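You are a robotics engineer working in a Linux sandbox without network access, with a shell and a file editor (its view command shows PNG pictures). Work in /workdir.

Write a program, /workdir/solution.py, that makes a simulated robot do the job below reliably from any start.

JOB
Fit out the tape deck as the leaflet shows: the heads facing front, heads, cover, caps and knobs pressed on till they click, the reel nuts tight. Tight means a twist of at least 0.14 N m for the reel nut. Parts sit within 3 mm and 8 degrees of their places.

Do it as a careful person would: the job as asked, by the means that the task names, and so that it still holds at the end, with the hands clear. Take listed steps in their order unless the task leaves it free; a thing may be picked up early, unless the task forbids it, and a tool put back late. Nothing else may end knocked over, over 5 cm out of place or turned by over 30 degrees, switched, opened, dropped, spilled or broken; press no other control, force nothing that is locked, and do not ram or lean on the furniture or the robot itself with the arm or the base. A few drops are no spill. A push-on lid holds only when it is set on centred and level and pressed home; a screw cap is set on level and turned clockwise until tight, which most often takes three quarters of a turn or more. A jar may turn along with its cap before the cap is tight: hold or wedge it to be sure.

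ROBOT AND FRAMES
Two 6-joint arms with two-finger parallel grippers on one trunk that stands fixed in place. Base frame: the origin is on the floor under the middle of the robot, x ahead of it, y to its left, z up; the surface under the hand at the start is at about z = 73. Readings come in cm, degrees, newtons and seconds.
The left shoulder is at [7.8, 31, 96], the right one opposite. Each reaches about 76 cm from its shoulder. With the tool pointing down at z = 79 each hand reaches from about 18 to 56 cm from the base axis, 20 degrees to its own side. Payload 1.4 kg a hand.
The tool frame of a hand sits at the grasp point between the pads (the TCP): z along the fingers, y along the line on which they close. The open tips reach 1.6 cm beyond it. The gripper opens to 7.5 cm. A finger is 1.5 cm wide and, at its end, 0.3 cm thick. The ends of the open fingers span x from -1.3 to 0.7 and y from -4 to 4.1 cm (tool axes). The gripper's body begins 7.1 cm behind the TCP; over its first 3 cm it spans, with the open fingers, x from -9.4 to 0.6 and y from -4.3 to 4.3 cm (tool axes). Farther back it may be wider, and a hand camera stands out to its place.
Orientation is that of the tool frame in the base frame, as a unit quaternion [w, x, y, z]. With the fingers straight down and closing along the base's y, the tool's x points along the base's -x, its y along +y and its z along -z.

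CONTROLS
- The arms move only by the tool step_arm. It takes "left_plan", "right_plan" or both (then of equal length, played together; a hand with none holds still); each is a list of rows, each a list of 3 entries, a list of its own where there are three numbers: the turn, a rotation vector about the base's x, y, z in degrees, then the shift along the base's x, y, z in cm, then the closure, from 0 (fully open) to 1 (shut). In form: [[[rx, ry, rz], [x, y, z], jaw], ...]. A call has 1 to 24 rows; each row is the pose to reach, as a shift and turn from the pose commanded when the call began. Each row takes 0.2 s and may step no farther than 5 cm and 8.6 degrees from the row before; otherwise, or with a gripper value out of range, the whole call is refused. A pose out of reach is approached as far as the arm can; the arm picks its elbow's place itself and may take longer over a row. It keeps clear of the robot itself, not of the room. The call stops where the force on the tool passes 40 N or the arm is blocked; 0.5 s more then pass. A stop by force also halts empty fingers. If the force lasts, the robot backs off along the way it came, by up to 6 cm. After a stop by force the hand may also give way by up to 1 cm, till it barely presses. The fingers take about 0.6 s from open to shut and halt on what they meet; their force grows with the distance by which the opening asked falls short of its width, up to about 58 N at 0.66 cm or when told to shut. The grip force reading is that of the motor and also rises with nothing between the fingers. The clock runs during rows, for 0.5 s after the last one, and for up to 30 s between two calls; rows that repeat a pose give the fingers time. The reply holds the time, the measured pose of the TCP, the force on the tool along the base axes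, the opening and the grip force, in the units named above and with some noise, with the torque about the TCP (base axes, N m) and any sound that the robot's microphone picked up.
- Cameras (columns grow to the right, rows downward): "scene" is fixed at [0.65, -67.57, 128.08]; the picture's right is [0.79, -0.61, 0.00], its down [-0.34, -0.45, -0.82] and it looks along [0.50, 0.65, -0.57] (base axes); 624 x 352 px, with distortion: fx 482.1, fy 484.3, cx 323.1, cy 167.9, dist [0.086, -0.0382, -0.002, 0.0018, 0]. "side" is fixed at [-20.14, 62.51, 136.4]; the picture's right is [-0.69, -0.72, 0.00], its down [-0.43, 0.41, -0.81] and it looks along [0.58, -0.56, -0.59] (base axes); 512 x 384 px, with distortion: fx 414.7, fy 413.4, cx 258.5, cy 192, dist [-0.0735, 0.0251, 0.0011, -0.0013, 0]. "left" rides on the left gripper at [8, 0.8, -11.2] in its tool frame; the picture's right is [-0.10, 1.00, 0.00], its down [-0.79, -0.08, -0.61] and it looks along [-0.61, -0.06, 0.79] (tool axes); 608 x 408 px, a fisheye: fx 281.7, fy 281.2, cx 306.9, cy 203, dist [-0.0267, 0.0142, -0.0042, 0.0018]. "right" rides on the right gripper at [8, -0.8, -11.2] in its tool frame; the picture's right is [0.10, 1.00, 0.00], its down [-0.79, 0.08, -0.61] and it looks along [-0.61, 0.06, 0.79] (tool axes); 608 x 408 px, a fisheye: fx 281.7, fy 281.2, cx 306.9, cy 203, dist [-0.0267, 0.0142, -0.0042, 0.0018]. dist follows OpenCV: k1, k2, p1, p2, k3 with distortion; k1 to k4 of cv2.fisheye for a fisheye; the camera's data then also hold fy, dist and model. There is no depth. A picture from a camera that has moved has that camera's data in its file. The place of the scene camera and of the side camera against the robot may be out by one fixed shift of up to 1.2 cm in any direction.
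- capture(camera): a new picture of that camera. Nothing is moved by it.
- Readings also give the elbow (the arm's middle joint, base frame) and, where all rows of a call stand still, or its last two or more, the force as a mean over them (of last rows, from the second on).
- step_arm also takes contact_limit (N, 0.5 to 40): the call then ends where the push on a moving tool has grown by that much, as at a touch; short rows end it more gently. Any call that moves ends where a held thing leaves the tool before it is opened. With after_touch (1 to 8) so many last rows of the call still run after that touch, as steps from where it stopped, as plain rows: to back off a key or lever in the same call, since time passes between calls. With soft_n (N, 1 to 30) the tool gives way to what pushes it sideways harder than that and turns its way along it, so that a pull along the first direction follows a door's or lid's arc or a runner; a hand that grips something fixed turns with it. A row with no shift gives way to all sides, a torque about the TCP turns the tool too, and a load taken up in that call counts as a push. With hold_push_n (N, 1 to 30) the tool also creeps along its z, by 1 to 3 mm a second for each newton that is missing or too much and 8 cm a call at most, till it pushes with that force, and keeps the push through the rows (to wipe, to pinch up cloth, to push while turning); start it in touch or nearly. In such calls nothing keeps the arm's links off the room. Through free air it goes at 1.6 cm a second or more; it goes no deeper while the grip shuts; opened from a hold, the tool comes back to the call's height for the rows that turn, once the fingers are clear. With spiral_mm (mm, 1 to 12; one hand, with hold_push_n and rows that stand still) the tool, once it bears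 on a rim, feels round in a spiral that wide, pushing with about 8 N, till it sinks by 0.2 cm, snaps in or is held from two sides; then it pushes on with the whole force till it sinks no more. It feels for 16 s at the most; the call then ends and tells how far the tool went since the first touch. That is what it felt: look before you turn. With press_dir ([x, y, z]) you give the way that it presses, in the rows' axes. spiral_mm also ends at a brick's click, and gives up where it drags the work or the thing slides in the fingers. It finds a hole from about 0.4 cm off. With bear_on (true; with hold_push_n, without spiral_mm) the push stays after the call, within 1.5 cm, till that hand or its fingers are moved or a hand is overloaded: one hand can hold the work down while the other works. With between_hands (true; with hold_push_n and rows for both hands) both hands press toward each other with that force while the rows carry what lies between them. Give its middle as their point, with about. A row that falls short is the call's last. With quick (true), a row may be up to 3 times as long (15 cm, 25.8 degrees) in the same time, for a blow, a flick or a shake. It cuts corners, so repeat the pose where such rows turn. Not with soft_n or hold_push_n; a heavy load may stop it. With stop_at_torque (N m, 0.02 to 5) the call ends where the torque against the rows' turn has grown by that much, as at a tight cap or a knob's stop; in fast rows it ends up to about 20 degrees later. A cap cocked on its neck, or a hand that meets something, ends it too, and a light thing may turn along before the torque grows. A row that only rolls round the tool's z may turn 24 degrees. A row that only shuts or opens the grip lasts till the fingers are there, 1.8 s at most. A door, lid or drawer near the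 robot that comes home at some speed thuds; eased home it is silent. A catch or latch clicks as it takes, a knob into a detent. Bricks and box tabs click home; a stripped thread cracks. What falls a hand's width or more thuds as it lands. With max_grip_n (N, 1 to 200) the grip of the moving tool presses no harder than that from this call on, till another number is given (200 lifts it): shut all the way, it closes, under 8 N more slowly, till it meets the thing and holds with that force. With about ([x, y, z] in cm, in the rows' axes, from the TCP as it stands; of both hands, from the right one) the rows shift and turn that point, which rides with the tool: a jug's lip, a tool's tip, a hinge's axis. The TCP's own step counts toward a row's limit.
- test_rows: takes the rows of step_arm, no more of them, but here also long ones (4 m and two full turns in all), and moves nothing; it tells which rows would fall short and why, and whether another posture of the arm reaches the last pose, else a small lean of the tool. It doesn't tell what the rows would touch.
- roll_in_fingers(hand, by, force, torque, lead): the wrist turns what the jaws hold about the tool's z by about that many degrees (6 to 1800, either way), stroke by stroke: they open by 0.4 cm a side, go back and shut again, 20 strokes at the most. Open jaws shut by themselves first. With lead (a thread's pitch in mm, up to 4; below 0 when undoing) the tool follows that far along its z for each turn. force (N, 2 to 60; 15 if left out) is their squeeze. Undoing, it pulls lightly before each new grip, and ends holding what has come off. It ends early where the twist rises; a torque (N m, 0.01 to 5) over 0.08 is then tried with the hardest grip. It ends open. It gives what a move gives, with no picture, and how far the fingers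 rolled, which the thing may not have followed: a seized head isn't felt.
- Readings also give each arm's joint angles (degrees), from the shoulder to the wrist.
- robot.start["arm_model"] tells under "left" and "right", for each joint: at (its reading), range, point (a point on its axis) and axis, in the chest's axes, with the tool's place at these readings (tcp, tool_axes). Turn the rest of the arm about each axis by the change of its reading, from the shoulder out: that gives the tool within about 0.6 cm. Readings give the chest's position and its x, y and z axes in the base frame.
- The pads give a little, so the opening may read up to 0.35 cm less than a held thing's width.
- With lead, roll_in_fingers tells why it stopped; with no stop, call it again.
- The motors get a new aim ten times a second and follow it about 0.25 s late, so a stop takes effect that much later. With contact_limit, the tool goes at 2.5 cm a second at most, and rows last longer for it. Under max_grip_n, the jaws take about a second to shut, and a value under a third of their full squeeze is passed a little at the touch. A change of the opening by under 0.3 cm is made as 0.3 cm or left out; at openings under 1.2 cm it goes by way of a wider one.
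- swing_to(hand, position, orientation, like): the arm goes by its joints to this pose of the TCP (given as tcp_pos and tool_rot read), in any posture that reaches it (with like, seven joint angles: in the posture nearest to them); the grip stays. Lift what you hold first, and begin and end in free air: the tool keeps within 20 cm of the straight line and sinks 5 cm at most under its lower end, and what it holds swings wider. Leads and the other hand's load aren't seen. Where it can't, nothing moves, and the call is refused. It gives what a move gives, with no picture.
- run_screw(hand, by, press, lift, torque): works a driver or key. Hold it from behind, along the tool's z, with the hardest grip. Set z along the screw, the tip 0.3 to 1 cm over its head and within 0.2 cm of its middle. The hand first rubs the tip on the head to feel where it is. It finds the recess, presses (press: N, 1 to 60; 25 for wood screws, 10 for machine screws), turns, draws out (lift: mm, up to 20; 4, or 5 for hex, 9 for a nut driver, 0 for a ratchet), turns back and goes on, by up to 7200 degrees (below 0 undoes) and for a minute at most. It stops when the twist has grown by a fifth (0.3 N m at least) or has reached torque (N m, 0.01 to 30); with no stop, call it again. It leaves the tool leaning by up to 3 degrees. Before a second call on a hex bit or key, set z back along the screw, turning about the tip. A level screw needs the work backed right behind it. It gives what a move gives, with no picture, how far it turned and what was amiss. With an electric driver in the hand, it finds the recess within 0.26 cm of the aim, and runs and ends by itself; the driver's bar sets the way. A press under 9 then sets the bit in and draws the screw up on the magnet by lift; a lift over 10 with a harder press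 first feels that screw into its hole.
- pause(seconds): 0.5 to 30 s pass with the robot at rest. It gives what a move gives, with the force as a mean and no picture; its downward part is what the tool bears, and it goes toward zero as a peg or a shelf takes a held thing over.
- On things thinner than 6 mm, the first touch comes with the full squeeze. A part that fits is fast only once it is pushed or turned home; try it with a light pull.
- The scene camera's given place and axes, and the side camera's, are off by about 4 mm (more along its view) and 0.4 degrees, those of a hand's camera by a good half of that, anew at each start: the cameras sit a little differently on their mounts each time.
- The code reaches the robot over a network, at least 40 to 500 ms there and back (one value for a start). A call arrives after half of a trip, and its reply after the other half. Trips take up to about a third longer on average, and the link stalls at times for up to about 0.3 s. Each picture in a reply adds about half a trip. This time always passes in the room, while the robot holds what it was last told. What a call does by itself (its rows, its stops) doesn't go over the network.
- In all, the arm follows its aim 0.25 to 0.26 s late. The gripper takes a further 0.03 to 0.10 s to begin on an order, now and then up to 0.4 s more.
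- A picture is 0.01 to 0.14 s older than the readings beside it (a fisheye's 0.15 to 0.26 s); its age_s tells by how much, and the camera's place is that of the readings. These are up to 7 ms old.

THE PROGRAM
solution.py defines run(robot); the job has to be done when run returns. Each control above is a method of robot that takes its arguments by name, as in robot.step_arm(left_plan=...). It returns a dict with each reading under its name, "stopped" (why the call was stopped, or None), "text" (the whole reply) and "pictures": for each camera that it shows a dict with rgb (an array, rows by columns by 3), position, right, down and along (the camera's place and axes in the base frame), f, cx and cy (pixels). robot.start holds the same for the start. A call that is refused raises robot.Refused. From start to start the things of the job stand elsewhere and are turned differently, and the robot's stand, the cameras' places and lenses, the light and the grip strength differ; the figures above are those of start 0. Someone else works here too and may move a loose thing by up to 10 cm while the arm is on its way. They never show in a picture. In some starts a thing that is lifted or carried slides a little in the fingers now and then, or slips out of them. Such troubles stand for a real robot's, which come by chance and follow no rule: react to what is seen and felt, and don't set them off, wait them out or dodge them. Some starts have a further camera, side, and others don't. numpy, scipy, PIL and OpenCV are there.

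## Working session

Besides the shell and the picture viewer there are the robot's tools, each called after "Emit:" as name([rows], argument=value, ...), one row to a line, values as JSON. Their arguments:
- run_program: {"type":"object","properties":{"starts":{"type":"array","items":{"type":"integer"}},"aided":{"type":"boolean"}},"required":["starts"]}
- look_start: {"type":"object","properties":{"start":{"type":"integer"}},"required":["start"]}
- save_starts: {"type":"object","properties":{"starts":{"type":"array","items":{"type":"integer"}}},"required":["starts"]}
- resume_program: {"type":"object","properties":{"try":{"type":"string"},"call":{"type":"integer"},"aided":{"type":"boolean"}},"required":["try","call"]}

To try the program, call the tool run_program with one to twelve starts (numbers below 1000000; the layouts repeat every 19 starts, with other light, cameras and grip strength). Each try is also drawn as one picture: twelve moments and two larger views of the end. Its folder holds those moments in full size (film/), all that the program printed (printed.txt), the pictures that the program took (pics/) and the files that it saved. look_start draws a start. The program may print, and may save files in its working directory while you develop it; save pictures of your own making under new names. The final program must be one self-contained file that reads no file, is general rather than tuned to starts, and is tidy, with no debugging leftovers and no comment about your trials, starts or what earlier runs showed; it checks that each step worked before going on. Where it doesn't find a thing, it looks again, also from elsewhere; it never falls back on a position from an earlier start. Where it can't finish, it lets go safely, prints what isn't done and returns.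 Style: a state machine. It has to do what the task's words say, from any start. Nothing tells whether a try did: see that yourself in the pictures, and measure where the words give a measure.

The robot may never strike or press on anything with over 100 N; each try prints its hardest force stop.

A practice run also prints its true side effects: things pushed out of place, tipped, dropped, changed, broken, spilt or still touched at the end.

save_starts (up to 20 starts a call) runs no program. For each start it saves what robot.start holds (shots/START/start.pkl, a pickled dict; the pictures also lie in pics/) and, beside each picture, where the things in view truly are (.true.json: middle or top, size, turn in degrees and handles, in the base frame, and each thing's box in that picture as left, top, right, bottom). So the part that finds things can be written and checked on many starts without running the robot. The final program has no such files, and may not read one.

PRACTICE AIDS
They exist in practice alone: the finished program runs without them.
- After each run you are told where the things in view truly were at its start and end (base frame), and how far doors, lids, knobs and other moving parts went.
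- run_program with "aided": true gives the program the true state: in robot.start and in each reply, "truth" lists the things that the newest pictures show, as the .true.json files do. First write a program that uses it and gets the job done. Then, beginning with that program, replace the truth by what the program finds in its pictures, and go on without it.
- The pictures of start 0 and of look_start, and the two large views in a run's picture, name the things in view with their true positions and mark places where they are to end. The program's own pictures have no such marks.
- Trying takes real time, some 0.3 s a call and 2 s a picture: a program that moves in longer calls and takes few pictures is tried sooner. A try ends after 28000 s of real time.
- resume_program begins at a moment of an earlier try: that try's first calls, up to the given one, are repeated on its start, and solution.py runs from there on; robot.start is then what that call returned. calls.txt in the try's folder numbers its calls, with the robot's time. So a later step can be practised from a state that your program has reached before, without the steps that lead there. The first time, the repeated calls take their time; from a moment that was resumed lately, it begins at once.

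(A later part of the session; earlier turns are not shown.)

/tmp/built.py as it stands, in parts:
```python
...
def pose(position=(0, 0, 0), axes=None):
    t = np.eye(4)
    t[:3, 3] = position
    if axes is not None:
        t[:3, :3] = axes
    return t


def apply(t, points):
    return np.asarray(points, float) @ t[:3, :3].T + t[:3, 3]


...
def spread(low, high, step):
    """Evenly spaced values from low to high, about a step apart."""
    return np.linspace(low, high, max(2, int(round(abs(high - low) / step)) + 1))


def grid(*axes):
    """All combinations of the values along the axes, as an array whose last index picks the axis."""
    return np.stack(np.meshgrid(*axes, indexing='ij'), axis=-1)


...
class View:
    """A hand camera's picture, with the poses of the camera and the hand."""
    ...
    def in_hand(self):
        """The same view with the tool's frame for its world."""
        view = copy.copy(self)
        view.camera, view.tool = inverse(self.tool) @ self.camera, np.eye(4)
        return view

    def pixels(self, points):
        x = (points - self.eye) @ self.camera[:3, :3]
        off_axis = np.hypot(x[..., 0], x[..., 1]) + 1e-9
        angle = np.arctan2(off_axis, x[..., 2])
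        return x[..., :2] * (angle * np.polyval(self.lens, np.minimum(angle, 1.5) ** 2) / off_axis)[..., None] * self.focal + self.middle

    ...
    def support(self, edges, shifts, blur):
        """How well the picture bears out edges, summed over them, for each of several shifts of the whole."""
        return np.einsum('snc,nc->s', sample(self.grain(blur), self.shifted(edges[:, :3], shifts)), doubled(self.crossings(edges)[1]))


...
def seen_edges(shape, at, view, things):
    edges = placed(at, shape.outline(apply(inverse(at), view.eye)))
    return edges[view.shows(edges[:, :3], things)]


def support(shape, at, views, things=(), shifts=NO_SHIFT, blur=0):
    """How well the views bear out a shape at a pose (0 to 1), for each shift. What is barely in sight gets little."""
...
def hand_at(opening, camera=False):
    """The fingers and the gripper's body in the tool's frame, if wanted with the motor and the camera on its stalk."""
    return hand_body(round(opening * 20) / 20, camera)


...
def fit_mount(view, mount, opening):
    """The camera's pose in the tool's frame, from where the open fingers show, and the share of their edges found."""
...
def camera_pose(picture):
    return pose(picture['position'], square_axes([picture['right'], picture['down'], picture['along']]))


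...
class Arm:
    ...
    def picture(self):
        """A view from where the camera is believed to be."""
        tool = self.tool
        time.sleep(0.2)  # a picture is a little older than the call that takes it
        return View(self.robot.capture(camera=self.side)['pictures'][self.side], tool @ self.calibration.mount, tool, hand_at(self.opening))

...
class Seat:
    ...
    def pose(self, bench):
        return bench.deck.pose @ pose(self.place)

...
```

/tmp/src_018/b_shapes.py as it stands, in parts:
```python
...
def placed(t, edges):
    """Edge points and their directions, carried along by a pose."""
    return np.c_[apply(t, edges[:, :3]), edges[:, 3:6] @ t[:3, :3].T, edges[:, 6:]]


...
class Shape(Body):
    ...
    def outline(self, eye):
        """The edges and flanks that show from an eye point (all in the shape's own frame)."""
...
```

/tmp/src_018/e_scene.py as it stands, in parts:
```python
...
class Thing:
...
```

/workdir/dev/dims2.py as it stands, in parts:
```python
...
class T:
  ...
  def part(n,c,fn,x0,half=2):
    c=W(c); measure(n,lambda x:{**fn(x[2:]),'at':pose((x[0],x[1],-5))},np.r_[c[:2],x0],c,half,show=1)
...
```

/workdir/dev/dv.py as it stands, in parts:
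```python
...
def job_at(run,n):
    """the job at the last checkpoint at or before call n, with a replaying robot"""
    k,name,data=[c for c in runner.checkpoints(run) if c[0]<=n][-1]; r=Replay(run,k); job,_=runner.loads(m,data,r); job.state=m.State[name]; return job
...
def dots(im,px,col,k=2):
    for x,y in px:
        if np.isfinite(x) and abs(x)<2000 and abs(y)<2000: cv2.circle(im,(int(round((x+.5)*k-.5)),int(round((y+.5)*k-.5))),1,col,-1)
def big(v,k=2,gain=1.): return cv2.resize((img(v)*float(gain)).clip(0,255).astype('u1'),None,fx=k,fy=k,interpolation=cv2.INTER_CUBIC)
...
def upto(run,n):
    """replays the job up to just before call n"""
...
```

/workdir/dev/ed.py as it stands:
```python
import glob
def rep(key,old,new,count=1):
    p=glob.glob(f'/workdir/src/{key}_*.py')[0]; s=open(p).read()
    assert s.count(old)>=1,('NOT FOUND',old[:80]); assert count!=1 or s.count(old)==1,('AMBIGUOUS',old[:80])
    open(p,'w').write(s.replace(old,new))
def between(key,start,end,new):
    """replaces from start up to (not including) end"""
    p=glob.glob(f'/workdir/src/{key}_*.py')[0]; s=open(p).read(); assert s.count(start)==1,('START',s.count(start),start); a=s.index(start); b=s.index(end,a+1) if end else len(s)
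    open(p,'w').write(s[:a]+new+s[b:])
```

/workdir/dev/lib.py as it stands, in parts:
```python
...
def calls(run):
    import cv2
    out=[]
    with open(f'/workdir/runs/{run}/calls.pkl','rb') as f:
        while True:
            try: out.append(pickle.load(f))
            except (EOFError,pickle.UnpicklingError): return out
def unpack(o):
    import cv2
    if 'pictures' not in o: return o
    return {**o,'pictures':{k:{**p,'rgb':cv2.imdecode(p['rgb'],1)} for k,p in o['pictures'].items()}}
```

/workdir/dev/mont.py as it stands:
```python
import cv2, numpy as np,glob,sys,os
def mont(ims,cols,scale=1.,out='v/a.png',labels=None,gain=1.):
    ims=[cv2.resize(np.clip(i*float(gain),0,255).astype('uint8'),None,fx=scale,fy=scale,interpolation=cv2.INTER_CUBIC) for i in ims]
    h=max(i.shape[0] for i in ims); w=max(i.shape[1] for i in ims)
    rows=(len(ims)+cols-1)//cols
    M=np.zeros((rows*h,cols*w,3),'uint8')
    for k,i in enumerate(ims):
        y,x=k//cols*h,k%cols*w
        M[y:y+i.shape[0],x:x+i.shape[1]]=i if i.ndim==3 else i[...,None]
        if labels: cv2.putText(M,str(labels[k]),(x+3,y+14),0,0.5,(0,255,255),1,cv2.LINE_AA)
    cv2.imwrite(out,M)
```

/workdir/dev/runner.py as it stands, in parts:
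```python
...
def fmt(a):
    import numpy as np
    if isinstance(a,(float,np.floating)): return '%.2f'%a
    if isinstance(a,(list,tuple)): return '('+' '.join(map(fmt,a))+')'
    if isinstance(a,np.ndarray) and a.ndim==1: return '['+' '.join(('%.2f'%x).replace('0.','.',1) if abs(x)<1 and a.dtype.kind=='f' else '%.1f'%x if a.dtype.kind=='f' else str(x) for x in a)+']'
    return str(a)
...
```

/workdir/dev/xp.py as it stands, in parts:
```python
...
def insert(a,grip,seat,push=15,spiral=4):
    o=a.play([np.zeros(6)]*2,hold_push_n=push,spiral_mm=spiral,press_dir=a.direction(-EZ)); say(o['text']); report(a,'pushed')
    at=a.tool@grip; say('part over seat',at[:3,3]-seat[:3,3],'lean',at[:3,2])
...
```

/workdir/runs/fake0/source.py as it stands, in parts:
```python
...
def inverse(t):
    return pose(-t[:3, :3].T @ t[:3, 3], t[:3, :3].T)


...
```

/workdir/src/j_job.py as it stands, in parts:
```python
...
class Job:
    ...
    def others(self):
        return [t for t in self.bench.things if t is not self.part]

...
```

View /workdir/v/a.png

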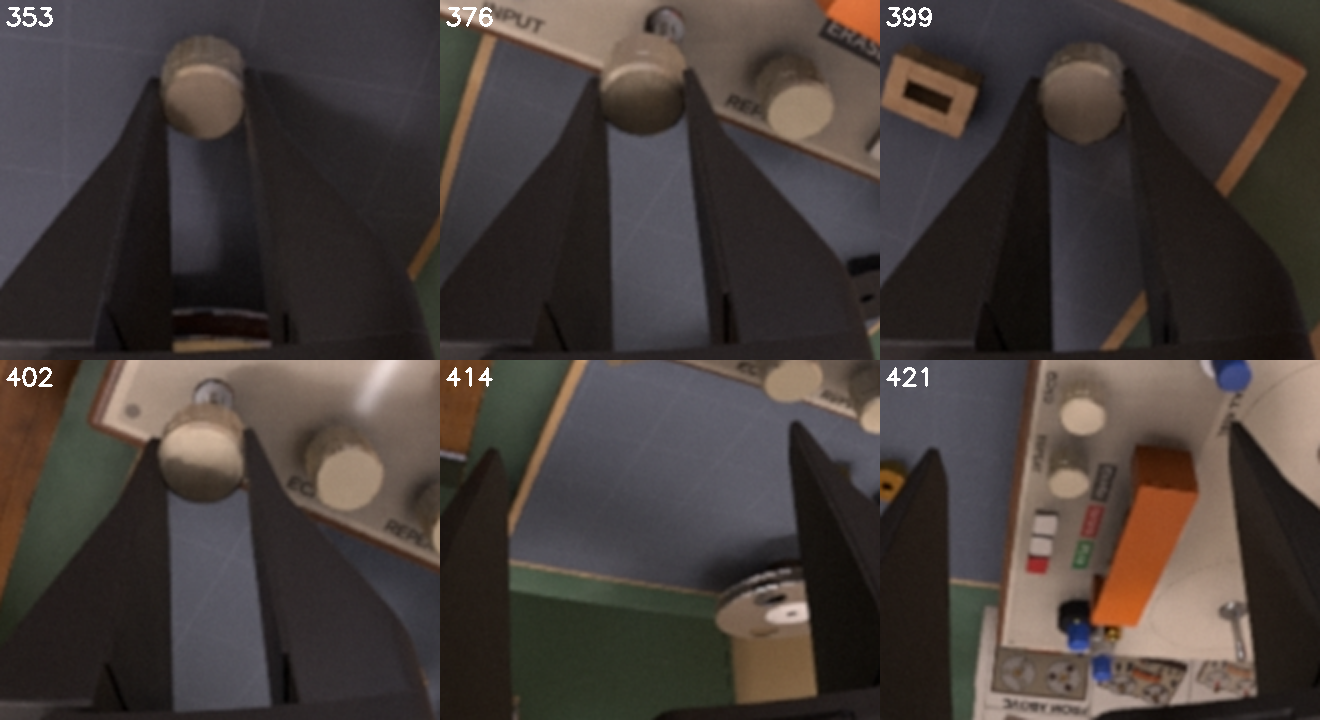

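```bash
cd /workdir/dev; cat > /tmp/t.py <<'E'
import sys; sys.path.insert(0,'/workdir/dev')
from dv import *
I=[]
for n in (353,376,399,402):
    job=upto('020_start2022',n); arm=job.arm; v=arm.picture(); own=v.in_hand()
    g=job.grip; sh=job.part.shape
    things=[Thing(t.name,t.shape,inverse(v.tool)@t.pose) for t in job.others()]
    E=seen_edges(sh,g,own,things); E0=seen_edges(sh,g,own,())
    print(n,len(E),len(E0),len(placed(g,sh.outline(apply(inverse(g),own.eye)))),support(sh,g,[own],things),support(sh,g,[own],things,blur=.7),g[:3,3],arm.opening)
    im=big(v,5); dots(im,own.pixels(E[:,:3]),(0,255,0),5); I.append(im[130*5:230*5,250*5:360*5])
cv2.imwrite('/workdir/v/a.png',np.vstack([np.hstack(I[:2]),np.hstack(I[2:])]))
E
python /tmp/t.py; sed -n 1,60p ../src/e_scene.py; cat ../src/b_shapes.py
```

```text
353 29 29 55 [0.12] [0.12] [ 0.27 -0.    2.11] 2.07
376 32 32 55 [0.12] [0.11] [ 0.5  -0.    2.07] 2.07
399 30 30 54 [0.16] [0.16] [ 0.23 -0.    2.02] 2.07
402 30 30 54 [0.1] [0.1] [ 0.23 -0.    2.02] 2.07


# ---------------------------------------------------------------------------------------------- the things

# The world frame lies in the middle of the mat's top: x to the robot's right, y away from it, z up.
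# The deck's frame lies in the middle of its plate: x to the right as seen from its front, y to its back.

MAT_HEIGHT = 73.9  # roughly, in the robot's base frame
MAT_INNER, MAT_OUTER = (42.38, 14.85), (42.92, 15.43)
TABLE_Z, PLATE_Z = -0.9, 5.0
TABLE_X, TABLE_Y = (-50.3, 52.0), (-19.5, 40.0)
WORK_AREA = np.array([(-49.3, 51.0), (-19.5, 18.0)])  # the part of the table where a hand can take things
PLATE = (17.0, 12.49)

SLOTS = [(-3.4, -5.2), (0.0, -5.2), (3.4, -5.2)]
CAPSTAN, PINCH_POST, GUIDE_POSTS = (9.4, -4.6), (9.4, -7.2), [(-14.0, -4.5), (14.2, -4.5)]
KNOB_POSTS = [(-5.0, -10.2), (-9.5, -10.2), (-14.0, -10.2)]
SPINDLES = [(-8.5, 5.0), (8.5, 5.0)]
POSTS = [(CAPSTAN, 2.2), (PINCH_POST, 3.2)] + [(p, 3.2) for p in GUIDE_POSTS] + [(p, 1.5) for p in KNOB_POSTS]

DECK = Shape(drums=[d for p, top in POSTS for d in ((0.65, 0, 0.4, *p), (0.3, 0.4, top, *p))]
             + [d for p in SPINDLES for d in ((1.2, 0, 0.3, *p), (0.38, 0.3, 4.7, *p))]
             + [(0.25, 0, 1.8, x, -5.2) for x in (-6, 6)],
             blocks=[(-17.6, 17.6, -13.1, 13.1, -5, -0.05), (-5.05, 5.05, -6.2, -4.2, 0, 0.79),
                     (-0.7, 5.3, -11.5, -10.1, 0, 0.6)], step=0.5)
POSTS_ONLY = Shape(DECK.drums, DECK.blocks[1:].reshape(-1, 6), step=5)
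MAT = Shape(blocks=[(-MAT_OUTER[0], MAT_OUTER[0], -MAT_OUTER[1], MAT_OUTER[1], TABLE_Z, 0)], step=1.0)
HOLDER = Shape(blocks=[(-1.2, 1.2, -0.8, 0.8, 0, 1.0)])
STAND = Shape([(1.6, 0, 3.2), (0.3, 3.2, 4.1)], step=0.6)
HEAD = Shape(drums=[(0.93, 0.15, 1.8, 0, -0.26)], blocks=[(-0.98, 0.98, -0.78, 0.78, 0, 1.96), (-0.6, 0.6, -0.2, 0.2, -0.65, 0)])
COVER = Shape(blocks=[(-6.68, 6.68, -1.59, 1.59, 3.0, 3.29), (-6.68, 6.68, 1.3, 1.59, 0, 3.0),
                      (-6.68, -5.3, -1.59, 1.3, 0, 3.0), (5.3, 6.68, -1.59, 1.3, 0, 3.0)], step=0.5)
SLEEVE = Shape([(0.66, 0, 2.2)], rings=[(0.32, 2.2)])
PINCH_ROLLER = Shape([(1.49, 0.1, 1.6)], rings=[(0.66, 1.6), (0.31, 1.6)])
GUIDE_ROLLER = Shape([(1.17, 0, 0.28), (0.87, 0.28, 1.32), (1.17, 1.32, 1.6)], rings=[(0.33, 0), (0.33, 1.6)])
CAP = Shape([(0.78, 0, 1.53)])
KNOB = Shape([(1.09, 0, 1.64)])
REEL_TABLE = Shape([(1.2, 0, 1.0), (2.7, 1.0, 1.6)], rings=[(0.42, 1.6)])
REEL = Shape([(6.3, 0, 0.1), (2.2, 0.1, 1.1), (6.3, 1.1, 1.2)], rings=[(2.16, 1.2), (0.42, 1.2)], step=0.6)
NUT = Shape([(1.07, 0, 0.5), (1.47, 0.5, 1.7)], rings=[(0.42, 1.7)])


# Colours as brightness, warmth and greenness against the mat's (logarithmic), each with its spread
TINTS = np.array([[1 / 3, 1 / 3, 1 / 3], [0.5, 0, -0.5], [-0.25, 0.5, -0.25]])
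BLACK, CHROME = ((-0.4, 0.08, 0.01), (0.28, 0.08, 0.05)), ((0.6, 0.12, -0.01), (0.42, 0.16, 0.08))
RED, GREEN = ((0.2, 0.55, -0.22), (0.4, 0.2, 0.09)), ((0.0, -0.04, 0.32), (0.35, 0.12, 0.1))
BLUE, CREAM = ((0.1, -0.33, -0.05), (0.4, 0.14, 0.06)), ((0.58, 0.17, 0.03), (0.3, 0.08, 0.05))
AMBER, BRASS = ((0.2, 0.57, 0.15), (0.45, 0.13, 0.06)), ((-0.2, 0.48, 0.13), (0.5, 0.17, 0.07))
ORANGE, WOOD = ((0.15, 0.8, 0.1), (0.4, 0.16, 0.08)), ((0.35, 0.38, 0.05), (0.4, 0.11, 0.06))
SILVER, TAPE = ((0.5, 0.17, 0.02), (0.3, 0.09, 0.05)), ((-0.3, 0.4, -0.02), (0.35, 0.12, 0.06))
RUBBER, MIRROR = ((-0.6, 0.07, 0.0), (0.24, 0.08, 0.05)), ((0.55, 0.06, 0.0), (0.6, 0.13, 0.06))
GREY_BLACK, SHADE = ((-0.22, 0.04, 0.01), (0.3, 0.08, 0.05)), ((-0.6, 0.1, 0.0), (0.5, 0.4, 0.15))
FLOOR_TINTS = {TABLE_Z: (0.1, 0.05, 0.09), 0.0: (0, 0, 0), PLATE_Z: (0.92, 0.12, 0.03)}


def painted(colour, *points):
    """Spots on a thing's surface: rows of a place, the colour there and that colour's spread."""
    points = np.vstack([np.reshape(p, (-1, np.shape(p)[-1]))[:, :3] for p in points])
    return np.c_[points, np.tile(np.ravel(colour), (len(points), 1))]



# ---------------------------------------------------------------------------------------------- shapes

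class Solid:
    """A convex body, given by its corners."""

    def __init__(self, corners):
        self.corners = np.reshape(corners, (-1, 3)).astype(float)
        planes = np.unique(ConvexHull(self.corners).equations.round(5), axis=0)
        self.normals, self.offsets = planes[:, :3], planes[:, 3]


def segment(a, b, step):
    """Points along a straight edge, each with the edge's direction: an array of rows of six."""
    a, b = np.array(a, float), np.array(b, float)
    count = max(1, int(round(length(b - a) / step)))
    points = a + np.outer((np.arange(count) + 0.5) / count, b - a)
    return np.c_[points, np.tile(unit(b - a), (count, 1))]


def circle(radius, z, step, x=0.0, y=0.0):
    a = np.linspace(0, 2 * np.pi, max(12, int(2 * np.pi * radius / step)), endpoint=False)
    return np.c_[x + radius * np.cos(a), y + radius * np.sin(a), z + 0 * a, -np.sin(a), np.cos(a), 0 * a]


def rectangle(x0, x1, y0, y1, z, step):
    corners = [(x0, y0, z), (x1, y0, z), (x1, y1, z), (x0, y1, z)]
    return np.vstack([segment(a, b, step) for a, b in zip(corners, corners[1:] + corners[:1])])


def placed(t, edges):
    """Edge points and their directions, carried along by a pose."""
    return np.c_[apply(t, edges[:, :3]), edges[:, 3:6] @ t[:3, :3].T, edges[:, 6:]]


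def block(x0, x1, y0, y1, z0, z1):
    return Solid(grid((x0, x1), (y0, y1), (z0, z1)))


def drum(radius, z0, z1, x=0.0, y=0.0):
    return Solid([circle(radius, z, radius * 0.39, x, y)[:, :3] for z in (z0, z1)])


class Body:
    """A union of convex solids, with points spread over its skin."""

    def __init__(self, solids, skin):
        self.solids = solids
        corners = np.vstack([s.corners for s in solids])
        self.skin = np.vstack([corners, skin])
        self.low, self.high = corners.min(0), corners.max(0)
        self.centre = (self.low + self.high) / 2
        self.radius = length(corners - self.centre).max()
        self.balls = np.array([np.r_[s.corners.mean(0), length(s.corners - s.corners.mean(0)).max()] for s in solids])

    def hides(self, eye, points, margin):
        """Whether the body, grown by a margin, stands between the eye and each point."""
        hidden, rays = np.zeros(len(points), bool), points - eye
        centres = self.balls[:, :3] - eye
        in_line = length(centres) ** 2 - (unit(rays) @ centres.T) ** 2 < (self.balls[:, 3] + margin) ** 2
        for k in np.nonzero(in_line.any(0))[0]:
            solid, near = self.solids[k], in_line[:, k]
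            slope = solid.normals @ rays[near].T + 1e-9
            crossing = (margin - solid.normals @ eye - solid.offsets)[:, None] / slope
            hidden[near] |= np.where(slope < 0, crossing, 0).max(0) < np.where(slope > 0, crossing, 1).min(0).clip(max=1)
        return hidden


class Shape(Body):
    """A thing made of upright drums (radius, bottom, top[, x, y]) and blocks (ranges of x, y and z)."""

    def __init__(self, drums=(), blocks=(), rings=(), step=0.25):
        self.drums = [(*d, 0.0, 0.0)[:5] for d in drums]
        self.blocks, self.step = np.reshape(blocks, (-1, 3, 2)), step
        edges = [circle(r, z, step, x, y) for r, z0, z1, x, y in self.drums for z in (z0, z1)]
        for x0, x1, y0, y1, z0, z1 in blocks:
            edges += [rectangle(x0, x1, y0, y1, z, step) for z in (z0, z1)]
            edges += [segment((x, y, z0), (x, y, z1), step) for x in (x0, x1) for y in (y0, y1)]
        waists = [circle(r, z, 0.5, x, y) for r, z0, z1, x, y in self.drums for z in spread(z0, z1, 0.6)[1:-1]]
        super().__init__([drum(*d) for d in self.drums] + [block(*b) for b in blocks], np.vstack(edges + waists)[::2, :3])
        self.edges = np.vstack(edges + [circle(r, z, step) for r, z in rings])

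    def distances(self, points):
        """How far each point lies from the shape; below zero inside."""
        (x, y, z), nearest = points.T, np.inf
        beyond = [[np.hypot(x - a, y - b) - radius, np.maximum(z0 - z, z - z1)] for radius, z0, z1, a, b in self.drums]
        beyond += [np.maximum(ends[:, 0] - points, points - ends[:, 1]).T for ends in self.blocks]
        for gaps in map(np.array, beyond):
            nearest = np.minimum(nearest, length(gaps.clip(min=0).T) + gaps.max(0).clip(max=0))
        return nearest

    def outline(self, eye):
        """The edges and flanks that show from an eye point (all in the shape's own frame)."""
        edges = [self.edges]
        for radius, z0, z1, x, y in self.drums:
            toward = np.array([eye[0] - x, eye[1] - y, 0.0])
            if length(toward) > 2 * radius:
                angle = math.degrees(math.acos(radius / length(toward)))
                for side in (-1, 1):
                    foot = (x, y, 0) + radius * turn(EZ, side * angle) @ unit(toward)
                    edges.append(segment(foot + z0 * EZ, foot + z1 * EZ, self.step))
        edges = np.vstack(edges)
        return edges[~self.hides(eye, edges[:, :3], -0.02)]
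```

View /workdir/v/a.png

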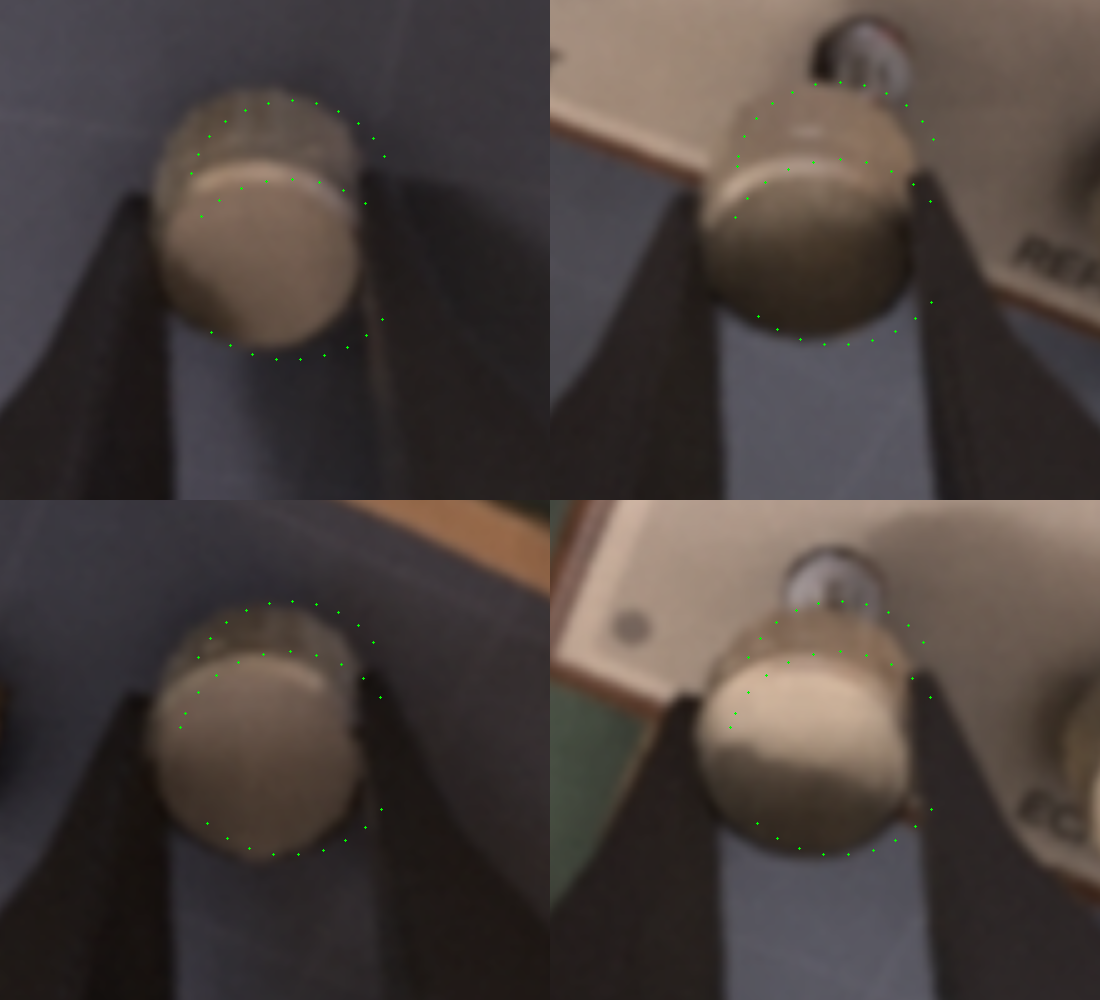

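```bash
cd /workdir; cat src/f_calibration.py; sed -n 60,203p src/e_scene.py | grep -n -A32 "^FINGER"
```

```text
# ---------------------------------------------------------------------------------------------- calibration

DEGREE = math.radians(1)
USUAL_LOAD = np.array([0, 10, 5, 1, 0, 0])  # N m on the joints
LEVERS = np.array([1, 1, 1, 20, 20, 20])  # make a camera's shifts and spins comparable


def cross_matrix(v):
    return cross(np.eye(3), v)


class Calibration:
    """Where hand and camera truly are in the world, learnt from pictures of the mat and the deck.

    The errors are the joints' offsets, their give under the arm's weight, and a shift and spin of the arm's foot.
    """

    USUAL = np.r_[np.zeros(6), np.array([0, 0.05, 0.2, 0.3, 0.9, 0]) * DEGREE, np.zeros(6)]
    DOUBT = np.r_[np.array([1.5, 1.5, 1.5, 2, 1.5, 4, 0.01, 0.06, 0.15, 0.3, 0.6, 0.01]) * DEGREE,
                  2, 2, 0.8, DEGREE, DEGREE, 4 * DEGREE]
    SCATTER = np.diag(np.repeat([0.05, 0.1 * DEGREE], 3) ** 2)  # what the errors don't explain of a camera's pose

    def __init__(self, kinematics, mount):
        self.kinematics, self.mount = kinematics, mount
        self.restart(np.eye(4))

    def restart(self, stand):
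        """Forgets all, and takes a rough pose of the base frame in the world."""
        self.stand, self.errors, self.covariance = stand, self.USUAL.copy(), np.diag(self.DOUBT ** 2)
        self.sightings, self.last = [], None

    def base(self):
        return moved(self.stand, self.errors[12:15], self.errors[15:], apply(self.stand, self.kinematics.points[0]))

    def frames(self, q, load=USUAL_LOAD):
        """The tool's pose and the joints' axes in the world."""
        base = self.base()
        tool, points, axes = self.kinematics.forward(q + self.errors[:6] + self.errors[6:12] * load)
        return base @ tool, apply(base, points), axes @ base[:3, :3].T

    def model(self, q, load):
        """The tool's pose, and how the camera's changes with the errors."""
        tool, points, axes = self.frames(q, load)
        eye = apply(tool, self.mount[:3, 3])
        joints = np.vstack([cross(axes, eye - points).T, axes.T])
        foot = np.block([[np.eye(3), cross_matrix(points[0] - eye)], [np.zeros((3, 3)), np.eye(3)]])
        return tool, np.hstack([joints, joints * load, foot])

    def load(self, q):
        return self.kinematics.gravity(*self.kinematics.forward(q))

    def remainder(self, tool):
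        """What the last picture showed beyond the model, as far as it still holds at this pose."""
        if self.last is None:
            return np.zeros(6)
        change = difference(tool, self.last[0])
        return self.last[1] * math.exp(-np.sum(change[:3] ** 2) / 15 ** 2 - np.sum(change[3:] ** 2) / (30 * DEGREE) ** 2)

    def tool(self, reading):
        """The tool's true pose for a pose that the motors tell."""
        q = self.kinematics.solve(reading)[0][0]
        tool = self.model(q, self.load(q))[0]
        return moved(tool, *np.split(self.remainder(tool), 2))

    def joints(self, tools):
        """About the joint angles that the motors tell at these true poses, and the room to their limits."""
        return self.kinematics.solve(inverse(self.base()) @ tools, self.errors[:6] + self.errors[6:12] * USUAL_LOAD)

    def reading(self, tool):
        """The pose that the motors tell when the tool is truly at this one."""
        wanted = moved(tool, *np.split(-self.remainder(tool), 2))
        reading = inverse(self.base()) @ wanted
        for _ in range(3):
            q = self.kinematics.solve(reading)[0][0]
            exact = self.base() @ self.kinematics.forward(q + self.errors[:6] + self.errors[6:12] * self.load(q))[0]
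            reading = self.kinematics.forward(q)[0] @ inverse(exact) @ wanted
        return reading

    def doubt(self, reading):
        """The covariance of the camera's pose."""
        q = self.kinematics.solve(reading)[0][0]
        jacobian = self.model(q, self.load(q))[1]
        return jacobian @ self.covariance @ jacobian.T + self.SCATTER

    def learn(self, reading, camera, information):
        q = self.kinematics.solve(reading)[0][0]
        weight = information @ np.linalg.inv(np.eye(6) + self.SCATTER @ information)
        self.sightings = self.sightings[:8] + self.sightings[8:][-40:] + [(q, self.load(q), camera, weight)]
        for _ in range(3 if len(self.sightings) < 8 else 1):
            total, pull = np.diag(self.DOUBT ** -2), (self.USUAL - self.errors) / self.DOUBT ** 2
            for angles, load, seen, weight in self.sightings:
                tool, jacobian = self.model(angles, load)
                miss = difference(seen, tool @ self.mount)
                trust = 1.0 if len(self.sightings) < 8 else min(1.0, 30 / (miss @ weight @ miss + 1e-9))
                total, pull = total + trust * jacobian.T @ weight @ jacobian, pull + trust * jacobian.T @ weight @ miss
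            self.covariance = np.linalg.inv(total)
            self.errors = self.errors + self.covariance @ pull
        self.correct(reading, camera)

    def correct(self, reading, camera):
        """Notes what the model misses of a camera pose that a picture showed."""
        q = self.kinematics.solve(reading)[0][0]
        tool = self.model(q, self.load(q))[0]
        self.last = tool, difference(camera @ inverse(self.mount), tool)


def fit_mount(view, mount, opening):
    """The camera's pose in the tool's frame, from where the open fingers show, and the share of their edges found."""
    edges, own = finger_edges(opening), view.in_hand()
    own.camera = mount
    shifts = grid(*[spread(-0.4, 0.4, 0.08)] * 3).reshape(-1, 3)
    scores = sum(own.support(part, shifts, 1.0) for part in np.array_split(edges, 12))
    motion = np.r_[-shifts[np.argmax(scores)], 0, 0, 0]
    stiffness = np.diag(np.repeat([0.2, 0.15 * DEGREE], 3) ** -2.0)
    for reach in (3, 2, 1.5, 1.5):
        own.camera = moved(mount, motion[:3], motion[3:])
        normals, weights = own.match(edges, reach)
        misfit, slope = own.misfit(edges[:, :3], normals)
        jacobian = -np.c_[slope, cross(edges[:, :3] - own.eye, slope)]
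        weighted = jacobian.T * weights * robust_weights(misfit, reach / 2) * 0.25
        motion = motion - np.linalg.solve(weighted @ jacobian + stiffness, weighted @ misfit + stiffness @ motion)
    return moved(mount, motion[:3], motion[3:]), np.mean((weights > 0.3) & (abs(misfit) < 0.7))


@dataclass
class Fix:
    """A camera's pose as a picture shows it, with the deck's place on the mat."""
    camera: np.ndarray
    information: np.ndarray
    deck: np.ndarray
    deck_doubt: np.ndarray
    on_mat: np.ndarray  # of the bold marks in sight: how many were found, and how many there are
    on_deck: np.ndarray

    @property
    def found(self):
        return self.on_mat[0] + self.on_deck[0]

    def sound(self):
        return self.found > max(30, 0.45 * self.on_mat[1] + 0.8 * self.on_deck[1]) and self.on_deck[0] > 0.75 * self.on_deck[1] - 15


def locate(view, doubt, things, deck_at, deck_doubt, with_mat=True, start=np.zeros(6)):
    """Fits the camera's pose, from a start beside the expected one, and the deck's x, y and heading to their marks."""
    view, expected = copy.copy(view), view.camera
    marks = placed(deck_at, DECK_MARKS)
    if with_mat:
        facing_away = np.sum((view.eye - MAT_EDGE[:, :3]) * cross(MAT_EDGE[:, 3:6], EZ), axis=1) < -1
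        marks = np.vstack([marks, MAT_RIM, MAT_LINES, MAT_EDGE[facing_away]])
    of_deck = np.arange(len(marks)) < len(DECK_MARKS)
    range_ = length(marks[:, :3] - view.eye)
    keep = (range_ < 55) & (view.eye[2] - marks[:, 2] > 0.1 * range_) & view.shows(marks[:, :3], things, 0.2)
    marks, of_deck, range_ = marks[keep], of_deck[keep], range_[keep]
    bold = marks[:, 9] == 0
    stiffness = np.zeros((9, 9))
    stiffness[:6, :6], stiffness[6:, 6:] = np.linalg.inv(doubt), np.linalg.inv(deck_doubt)
    spread_cm = math.sqrt(np.trace(doubt[:3, :3]) + (np.trace(deck_doubt[:2, :2]) if of_deck.any() else 0))
    reach = np.clip(2.5 * view.focal[0] * (spread_cm / 22 + math.sqrt(np.trace(doubt[3:, 3:]))), 3, 16)
    motion, information, good = np.r_[start, 0, 0, 0], np.zeros((9, 9)), np.zeros(len(marks), bool)
    view.camera = moved(expected, start[:3], start[3:])

    def deck_motion():
        return moved(deck_at, (*motion[6:8], 0), motion[8] * EZ) @ inverse(deck_at)

    for reach in np.r_[np.geomspace(reach, 2, 2 + int(math.log2(reach / 2) * 1.5)), 1.5] if bold.sum() > 10 else ():
        used = np.ones(len(marks), bool) if reach < 5 else bold
        now = np.where(of_deck[:, None], placed(deck_motion(), marks), marks)
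        normals, weights = view.match(now[used], reach)
        for scale in np.geomspace(max(0.5, reach / 2), max(0.5, reach / 6), 4):
            points = np.where(of_deck[:, None], apply(deck_motion(), marks[:, :3]), marks[:, :3])[used]
            misfit, slope = view.misfit(points, normals)
            by_deck = np.c_[slope[:, :2], cross(points - deck_at[:3, 3], slope)[:, 2]] * of_deck[used, None]
            jacobian = np.c_[-slope, -cross(points - view.eye, slope), by_deck]
            weighted = jacobian.T * weights * robust_weights(misfit, scale) * 0.15
            information = weighted @ jacobian
            motion = motion - np.linalg.solve(information + stiffness, weighted @ misfit + stiffness @ motion)
            turned = moved(expected, motion[:3], motion[3:6])
            normals, view.camera = normals @ view.camera[:3, :3] @ turned[:3, :3].T, turned
        good[used] = (weights > 0.3) & (abs(misfit) < 0.6 + 0.025 * view.focal[0] / range_[used])
    shared = information[:6, 6:] @ np.linalg.solve(information[6:, 6:] + stiffness[6:, 6:], information[6:, :6])
    return Fix(view.camera, information[:6, :6] - shared, deck_motion() @ deck_at, np.linalg.inv(information + stiffness)[6:, 6:],
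               *(np.array([(good & bold & of).sum(), (bold & of).sum()]) for of in (~of_deck, of_deck)))


def locate_surely(view, doubt, things, deck_at, deck_doubt):
    """Like locate; while too few marks are found, it tries again with more doubt and from other likely poses."""
    fix = locate(view, doubt, things, deck_at, deck_doubt)
    if fix.on_deck[0] < 0.8 * fix.on_deck[1] - 30:
        deck_doubt = deck_doubt + np.diag([0.15, 0.15, 0.3 * DEGREE]) ** 2
    wider, widest = (4 * doubt + np.diag(size / LEVERS) ** 2 for size in (0.2, 0.8))
    sizes, ways = np.linalg.eigh(wider * np.outer(LEVERS, LEVERS))
    starts = [f * math.sqrt(sizes[k]) * ways[:, k] / LEVERS for k in (5, 4, 3) for f in (0.8, -0.8)]
    for doubt, start in [(wider, np.zeros(6)), (widest, np.zeros(6))] + [(wider, start) for start in starts]:
        if fix.found > 0.6 * fix.on_mat[1] + 0.9 * fix.on_deck[1]:
            break
        other = locate(view, doubt, things, deck_at, deck_doubt, start=start)
        fix = other if other.found > 1.03 * fix.found else fix
    return fix


def find_rectangles(feature, xs, ys, half, band):
    """Poses of rectangles that have much of a feature inside and little just outside, the best ones first."""
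    step = xs[1] - xs[0]
    pad = int((math.hypot(*half) + band) / step) + 2
    feature = np.pad(feature, pad, constant_values=np.nan).astype(np.float32)
    outline = rectangle(-half[0], half[0], -half[1], half[1], 0, 2.0)
    outward = band * cross(outline[:, 3:], EZ)
    inside = grid(spread(1 - half[0], half[0] - 1, 4), spread(1 - half[1], half[1] - 1, 4), (0,)).reshape(-1, 3)

    def at(points, angle):
        cells = np.round(points @ turn(EZ, angle).T / step).astype(int) + pad
        return np.array([feature[i:i + len(xs), j:j + len(ys)] for i, j, _ in cells])

    found = []
    for angle in range(0, 180, 3):
        score = np.nansum(at(outline[:, :3] - outward, angle) - at(outline[:, :3] + outward, angle), axis=0)
        score = cv2.GaussianBlur(score + np.nansum(at(inside, angle) - 0.7, axis=0), (0, 0), 0.7 * band / step)
        i, j = np.unravel_index(np.argmax(score), score.shape)
        found.append((score[i, j], pose((xs[i], ys[j], 0), turn(EZ, angle))))
    scores = np.array([score for score, _ in found])
    peaks = (scores >= np.roll(scores, 1)) & (scores >= np.roll(scores, -1))
    return [found[k][1] for k in np.lexsort((-scores, ~peaks))]


def find_deck(view, doubt):
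    """Finds the deck, whose plate is a bright rectangle, in a view whose world is the base frame."""
    xs, ys = np.arange(20, 76, 0.7), np.arange(-45, 45, 0.7)
    points = grid(xs, ys, (MAT_HEIGHT + PLATE_Z,)).reshape(-1, 3)
    brightness = np.where(view.shows(points, margin=0.5), np.log(sample(view.colour, view.pixels(points)).mean(1) + 8), np.nan)
    bright = np.clip((brightness - np.nanpercentile(brightness, 95) + 0.75) / 0.3, 0, 1).reshape(len(xs), len(ys))
    rectangles = find_rectangles(bright, xs, ys, PLATE, 1.2)[:4]

    def fix_by(at, camera):
        return locate(view, doubt, [Thing('deck', DECK, at)], at, 1e-8 * np.eye(3), False, difference(camera, view.camera))

    for shift, rough, flip in itertools.product([0 * EX, EX, -EX, EY, -EY], rectangles, (0, 180)):
        fix = fix_by(pose((0, 0, MAT_HEIGHT + PLATE_Z)) @ rough @ pose(1.5 * shift, turn(EZ, flip)), view.camera)
        if fix.on_deck[0] > max(120, 0.72 * fix.on_deck[1]):
            return max(fix, fix_by(fix.deck @ pose(axes=turn(EZ, 180)), fix.camera), key=lambda f: f.on_deck[0] / max(f.on_deck[1], 1))
    return None


def find_mat(view, deck_at):
    """The pose of the mat under the deck, by its pale rim, in a view whose world is the base frame."""
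    rim = rectangle(*(np.outer(np.add(MAT_INNER, MAT_OUTER) / 2, (-1, 1)).ravel()), 0, 2.0)
    across = 0.8 * cross(rim[:, 3:], EZ)
    shifts = grid(spread(-3.2, 3.2, 0.25), spread(-2, 2, 0.2), (0,)).reshape(-1, 3) @ turn(EZ, 90)
    red, choices = np.log(view.colour[..., 0] + 8), []
    for angle in spread(-104, -76, 0.4):
        at = pose(deck_at[:3, 3] - PLATE_Z * EZ, turn(EZ, angle))
        shown = view.shows(apply(at, rim[:, :3]), [Thing('deck', DECK, deck_at)], 0.5)
        inner, middle, outer = (sample(red, view.pixels(apply(at, (rim[:, :3] + k * across)[shown]) + shifts[:, None])) for k in (-1, 0, 1))
        scores = np.clip(middle - np.maximum(inner, outer), -0.1, 0.6).sum(1)
        choices.append((scores.max() - 0.3 * length(shifts[np.argmax(scores)]), pose(shifts[np.argmax(scores)]) @ at))
    return max(choices, key=lambda choice: choice[0])[1]
113:FINGER = [(1.55, -0.45, 0.0, 0.3), (-1.2, -2.9, 0.08, 0.8), (-5.1, -6.4, 0.25, 2.45), (-7.1, -9.4, 0.25, 2.5)]
114:FINGER_NEAR = 0.7
115:FINGER_EDGES = [((-1.19, -0.02, 0.7), (-4.14, 0.16, -2.6)), ((0.68, 2.44, -5.1), (0.66, 1.13, -1.9)),
116-                ((0.68, 0.74, -0.9), (0.7, 0.39, 1.0)), ((0.6, 0.06, 1.42), (0.6, 0.24, 1.42))]
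117-
118-
119-def ridges(solid, step):
120-    """Points along all lines between a solid's corners, which include its edges."""
121-    return np.vstack([segment(a, b, step)[:, :3] for a, b in itertools.combinations(solid.corners, 2)])
122-
123-
124-def hand_at(opening, camera=False):
125-    """The fingers and the gripper's body in the tool's frame, if wanted with the motor and the camera on its stalk."""
126-    return hand_body(round(opening * 20) / 20, camera)
127-
128-
129-@functools.cache
130-def hand_body(opening, camera):
131-    def section(side, z, far, inner, outer):
132-        return grid((far, FINGER_NEAR), side * (opening / 2 + np.array([inner, outer])), (z,))
133-
134-    solids = [Solid([section(side, *a), section(side, *b)]) for a, b in zip(FINGER, FINGER[1:]) for side in (-1, 1)]
135-    skin = np.vstack([ridges(s, 2.0) for s in solids])
136-    solids.append(block(-9.4, 0.7, -4.3, 4.3, -10.1, -6.3))
137-    if camera:
138-        solids += [drum(3.2, -20, -10.1, -4.4), block(-2, 7.5, -1.3, 1.3, -13.4, -11.9), block(7.4, 10.2, -2.0, 2.0, -13.7, -11.4)]
139-    return Body(solids, skin)
140-
141-
142-def finger_edges(opening):
143-    return np.vstack([segment(*(np.array(ends) + EY * opening / 2) * (1, side, 1), 0.15)
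144-                      for ends in FINGER_EDGES for side in (-1, 1)])
```

```bash
cd /workdir/dev; cat > /tmp/t.py <<'E'
import sys,glob; sys.path.insert(0,'/workdir/dev')
from dv import *
for d in sorted(glob.glob('/workdir/runs/020_*')):
    run=d.split('/')[-1]; job=job_at(run,25); c=job.robot.c; st=job.robot.start
    for arm in job.bench.arms:
        w,x,y,z=st[f'{arm.side}_tool_rot']; rd=pose(st[f'{arm.side}_tcp_pos'],Rotation.from_quat([x,y,z,w]).as_matrix())
        m0=inverse(rd)@camera_pose(st['pictures'][arm.side])
        out=[]
        caps=[n for n in range(1,60) if c[n][0]=='capture' and c[n][1]['camera']==arm.side]
        for n in caps[:6]:
            op=[k[2] for k in c[:n] if f'{arm.side}_plan' in k[1]][-1][f'{arm.side}_gripper_width']
            v=View(lib.unpack(c[n][2])['pictures'][arm.side],m0,np.eye(4),hand_at(op))
            mt,sh=fit_mount(v,m0,op); out.append('%s%.2f'%(runner.fmt((mt-m0)[:3,3]),sh))
        print(run[-4:],arm.side[0],runner.fmt((arm.calibration.mount-m0)[:3,3]),'|',' '.join(out).replace('0.','.'))
E
python /tmp/t.py
```

```text
2014 l [-.21 -.00 .28] | [-.21 -.00 .28].90 [-.21 -.00 .28].93 [-.21 -.01 .29].90 [-.19 -.01 .24].85 [-.20 -.01 .27].90 [-.21 -.01 .29].95
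2014 r [.05 -.16 .16] | [.05 -.16 .16].96 [.06 -.16 .16].96 [.06 -.17 .17].96 [.06 -.16 .18].96 [.05 -.16 .18].96 [.06 -.16 .17].96
2016 l [-.14 .34 -.07] | [-.14 .34 -.07].93 [-.14 .34 -.08].95 [-.13 .34 -.05].92 [-.12 .34 -.11].96 [-.13 .34 -.09].93 [-.13 .34 -.07].96
2016 r [-.03 -.08 -.33] | [-.03 -.08 -.33].96 [-.03 -.08 -.33].96 [-.03 -.08 -.32].96 [-.03 -.08 -.32].96 [-.04 -.08 -.32].96 [-.03 -.08 -.33].96
2019 l [.32 -.11 .19] | [.32 -.11 .19].94 [.32 -.11 .19].93 [.32 -.11 .20].97 [.32 -.11 .18].95 [.33 -.11 .17].97 [.33 -.11 .18].93
2019 r [-.06 .00 .18] | [-.06 .00 .18].91 [-.06 .00 .18].93 [-.05 -.00 .16].89 [-.06 .01 .18].90 [-.07 .01 .19].90 [-.05 .00 .13].93
2021 l [-.32 .05 -.01] | [-.32 .05 -.01].89 [-.32 .05 .00].88 [-.33 .05 .02].93 [-.34 .04 .03].91 [-.33 .04 .02].96 [-.33 .04 .02].80
2021 r [.06 .04 .04] | [.06 .04 .04].94 [.06 .04 .04].94 [.07 .04 .05].94 [.07 .04 .02].93 [.06 .04 .04].86 [.07 .04 .02].88
2022 l [.00 .00 .00] | [-.27 .28 .39].61 [-.27 .28 .38].60 [-.30 .28 .44].76 [-.28 .28 .40].71 [-.30 .29 .45].84 [-.30 .28 .45].80
2022 r [.37 .20 .07] | [.37 .20 .07].97 [.37 .20 .07].97 [.37 .19 .08].93 [.37 .20 .07].94 [.36 .20 .07].93 [.37 .20 .07].97
2023 l [-.02 -.13 -.02] | [-.02 -.13 -.02].94 [-.02 -.13 -.02].93 [-.02 -.13 -.00].90 [-.01 -.13 -.03].94 [-.02 -.13 -.03].92 [-.02 -.13 -.03].91
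2023 r [.08 -.17 .02] | [.08 -.17 .02].95 [.08 -.17 .02].96 [.08 -.17 .05].95 [.08 -.17 .04].95 [.08 -.16 .04].96 [.08 -.17 .03].93
2025 l [-.12 .00 -.44] | [-.12 .00 -.44].96 [-.12 .00 -.43].96 [-.12 .00 -.41].96 [-.13 -.00 -.40].87 [-.12 .00 -.44].95 [-.12 .00 -.44].95
2025 r [.32 -.06 -.10] | [.32 -.06 -.10].95 [.32 -.06 -.10].95 [.31 -.06 -.08].96 [.32 -.06 -.09].97 [.31 -.06 -.08].96 [.32 -.06 -.10].97
2026 l [.28 .06 -.22] | [.28 .06 -.22].96 [.28 .06 -.21].96 [.29 .06 -.22].95 [.29 .07 -.24].89 [.28 .06 -.23].95 [.29 .07 -.24].95
2026 r [-.19 .24 .10] | [-.19 .24 .10].96 [-.19 .24 .10].97 [-.19 .24 .11].88 [-.18 .24 .10].87 [-.19 .24 .11].82 [-.19 .24 .10].96
2029 l [.27 -.06 .10] | [.27 -.06 .10].94 [.27 -.06 .10].92 [.27 -.06 .11].98 [.27 -.06 .09].90 [.28 -.06 .08].89 [.27 -.06 .08].96
2029 r [.39 -.00 .11] | [.39 -.00 .11].97 [.39 -.00 .11].98 [.39 -.01 .11].96 [.39 -.00 .11].93 [.39 -.00 .12].97 [.39 -.00 .10].96
2030 l [.40 .19 -.08] | [.40 .19 -.08].92 [.40 .19 -.08].92 [.40 .19 -.07].95 [.41 .20 -.12].90 [.40 .20 -.11].91 [.40 .19 -.08].90
2030 r [.12 .15 .31] | [.12 .15 .31].96 [.12 .15 .31].96 [.12 .15 .33].97 [.12 .15 .32].90 [.12 .15 .31].94 [.13 .14 .30].95
2031 l [-.03 -.05 .08] | [-.03 -.05 .08].96 [-.03 -.05 .08].96 [-.04 -.05 .08].96 [-.03 -.05 .09].95 [-.04 -.05 .08].94 [-.04 -.05 .08].96
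2031 r [.06 .03 .10] | [.06 .03 .10].93 [.06 .03 .10].93 [.07 .02 .08].96 [.07 .03 .09].94 [.07 .02 .06].93 [.07 .02 .06].93
2032 l [.28 .12 -.18] | [.28 .12 -.18].95 [.28 .12 -.19].95 [.27 .12 -.16].94 [.28 .12 -.21].91 [.28 .12 -.20].96 [.28 .12 -.19].94
2032 r [.07 -.01 .03] | [.07 -.01 .03].96 [.07 -.00 .04].96 [.07 -.01 .05].96 [.07 -.01 .05].93 [.06 -.01 .06].97 [.06 -.00 .05].96
```

```bash
cd /workdir/dev; cat > /tmp/e.py <<'E'
import sys; sys.path.insert(0,'/workdir/dev')
from ed import *
rep('f',"shifts = grid(*[spread(-0.4, 0.4, 0.08)] * 3).reshape(-1, 3)","shifts = grid(*[spread(-0.72, 0.72, 0.08)] * 3).reshape(-1, 3)")
rep('f',"stiffness = np.diag(np.repeat([0.2, 0.15 * DEGREE], 3) ** -2.0)","stiffness = np.diag(np.repeat([0.3, 0.15 * DEGREE], 3) ** -2.0)")
E
python /tmp/e.py; cat > /tmp/t.py <<'E'
import sys,glob,time; sys.path.insert(0,'/workdir/dev')
from dv import *
for d in sorted(glob.glob('/workdir/runs/020_*')+glob.glob('/workdir/runs/019_*')):
    run=d.split('/')[-1]; c=lib.calls(run); st=lib.unpack(c[0][2])
    for side in ('left','right'):
        w,x,y,z=st[f'{side}_tool_rot']; rd=pose(st[f'{side}_tcp_pos'],Rotation.from_quat([x,y,z,w]).as_matrix())
        m0=inverse(rd)@camera_pose(st['pictures'][side])
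        out=[]; t=time.time()
        caps=[0]+[n for n in range(1,60) if c[n][0]=='capture' and c[n][1]['camera']==side]
        for n in caps[:4]:
            op=([st]+[k[2] for k in c[:n] if f'{side}_plan' in k[1]])[-1][f'{side}_gripper_width']
            v=View(lib.unpack(c[n][2])['pictures'][side],m0,np.eye(4),hand_at(op))
            mt,sh=fit_mount(v,m0,op); out.append((runner.fmt((mt-m0)[:3,3]),sh))
        if min(s for _,s in out)<0.85 or '2022' in run: print(run[-4:],side[0],' '.join('%s%.2f'%o for o in out).replace('0.','.'),round(time.time()-t,1))
E
python /tmp/t.py
```

```text
1009 r [.24 .22 -.40].93 [.24 .22 -.41].89 [.24 .22 -.41].89 [.22 .21 -.34].79 0.5
1017 r [.09 .04 .47].96 [.09 .04 .45].96 [.09 .04 .46].96 [.11 .02 .41].83 0.5
2022 l [-.32 .29 .52].93 [-.33 .29 .53].96 [-.33 .29 .53].96 [-.33 .28 .55].98 0.5
2022 r [.37 .20 .09].93 [.38 .20 .07].97 [.38 .20 .07].97 [.37 .20 .08].93 0.5
```

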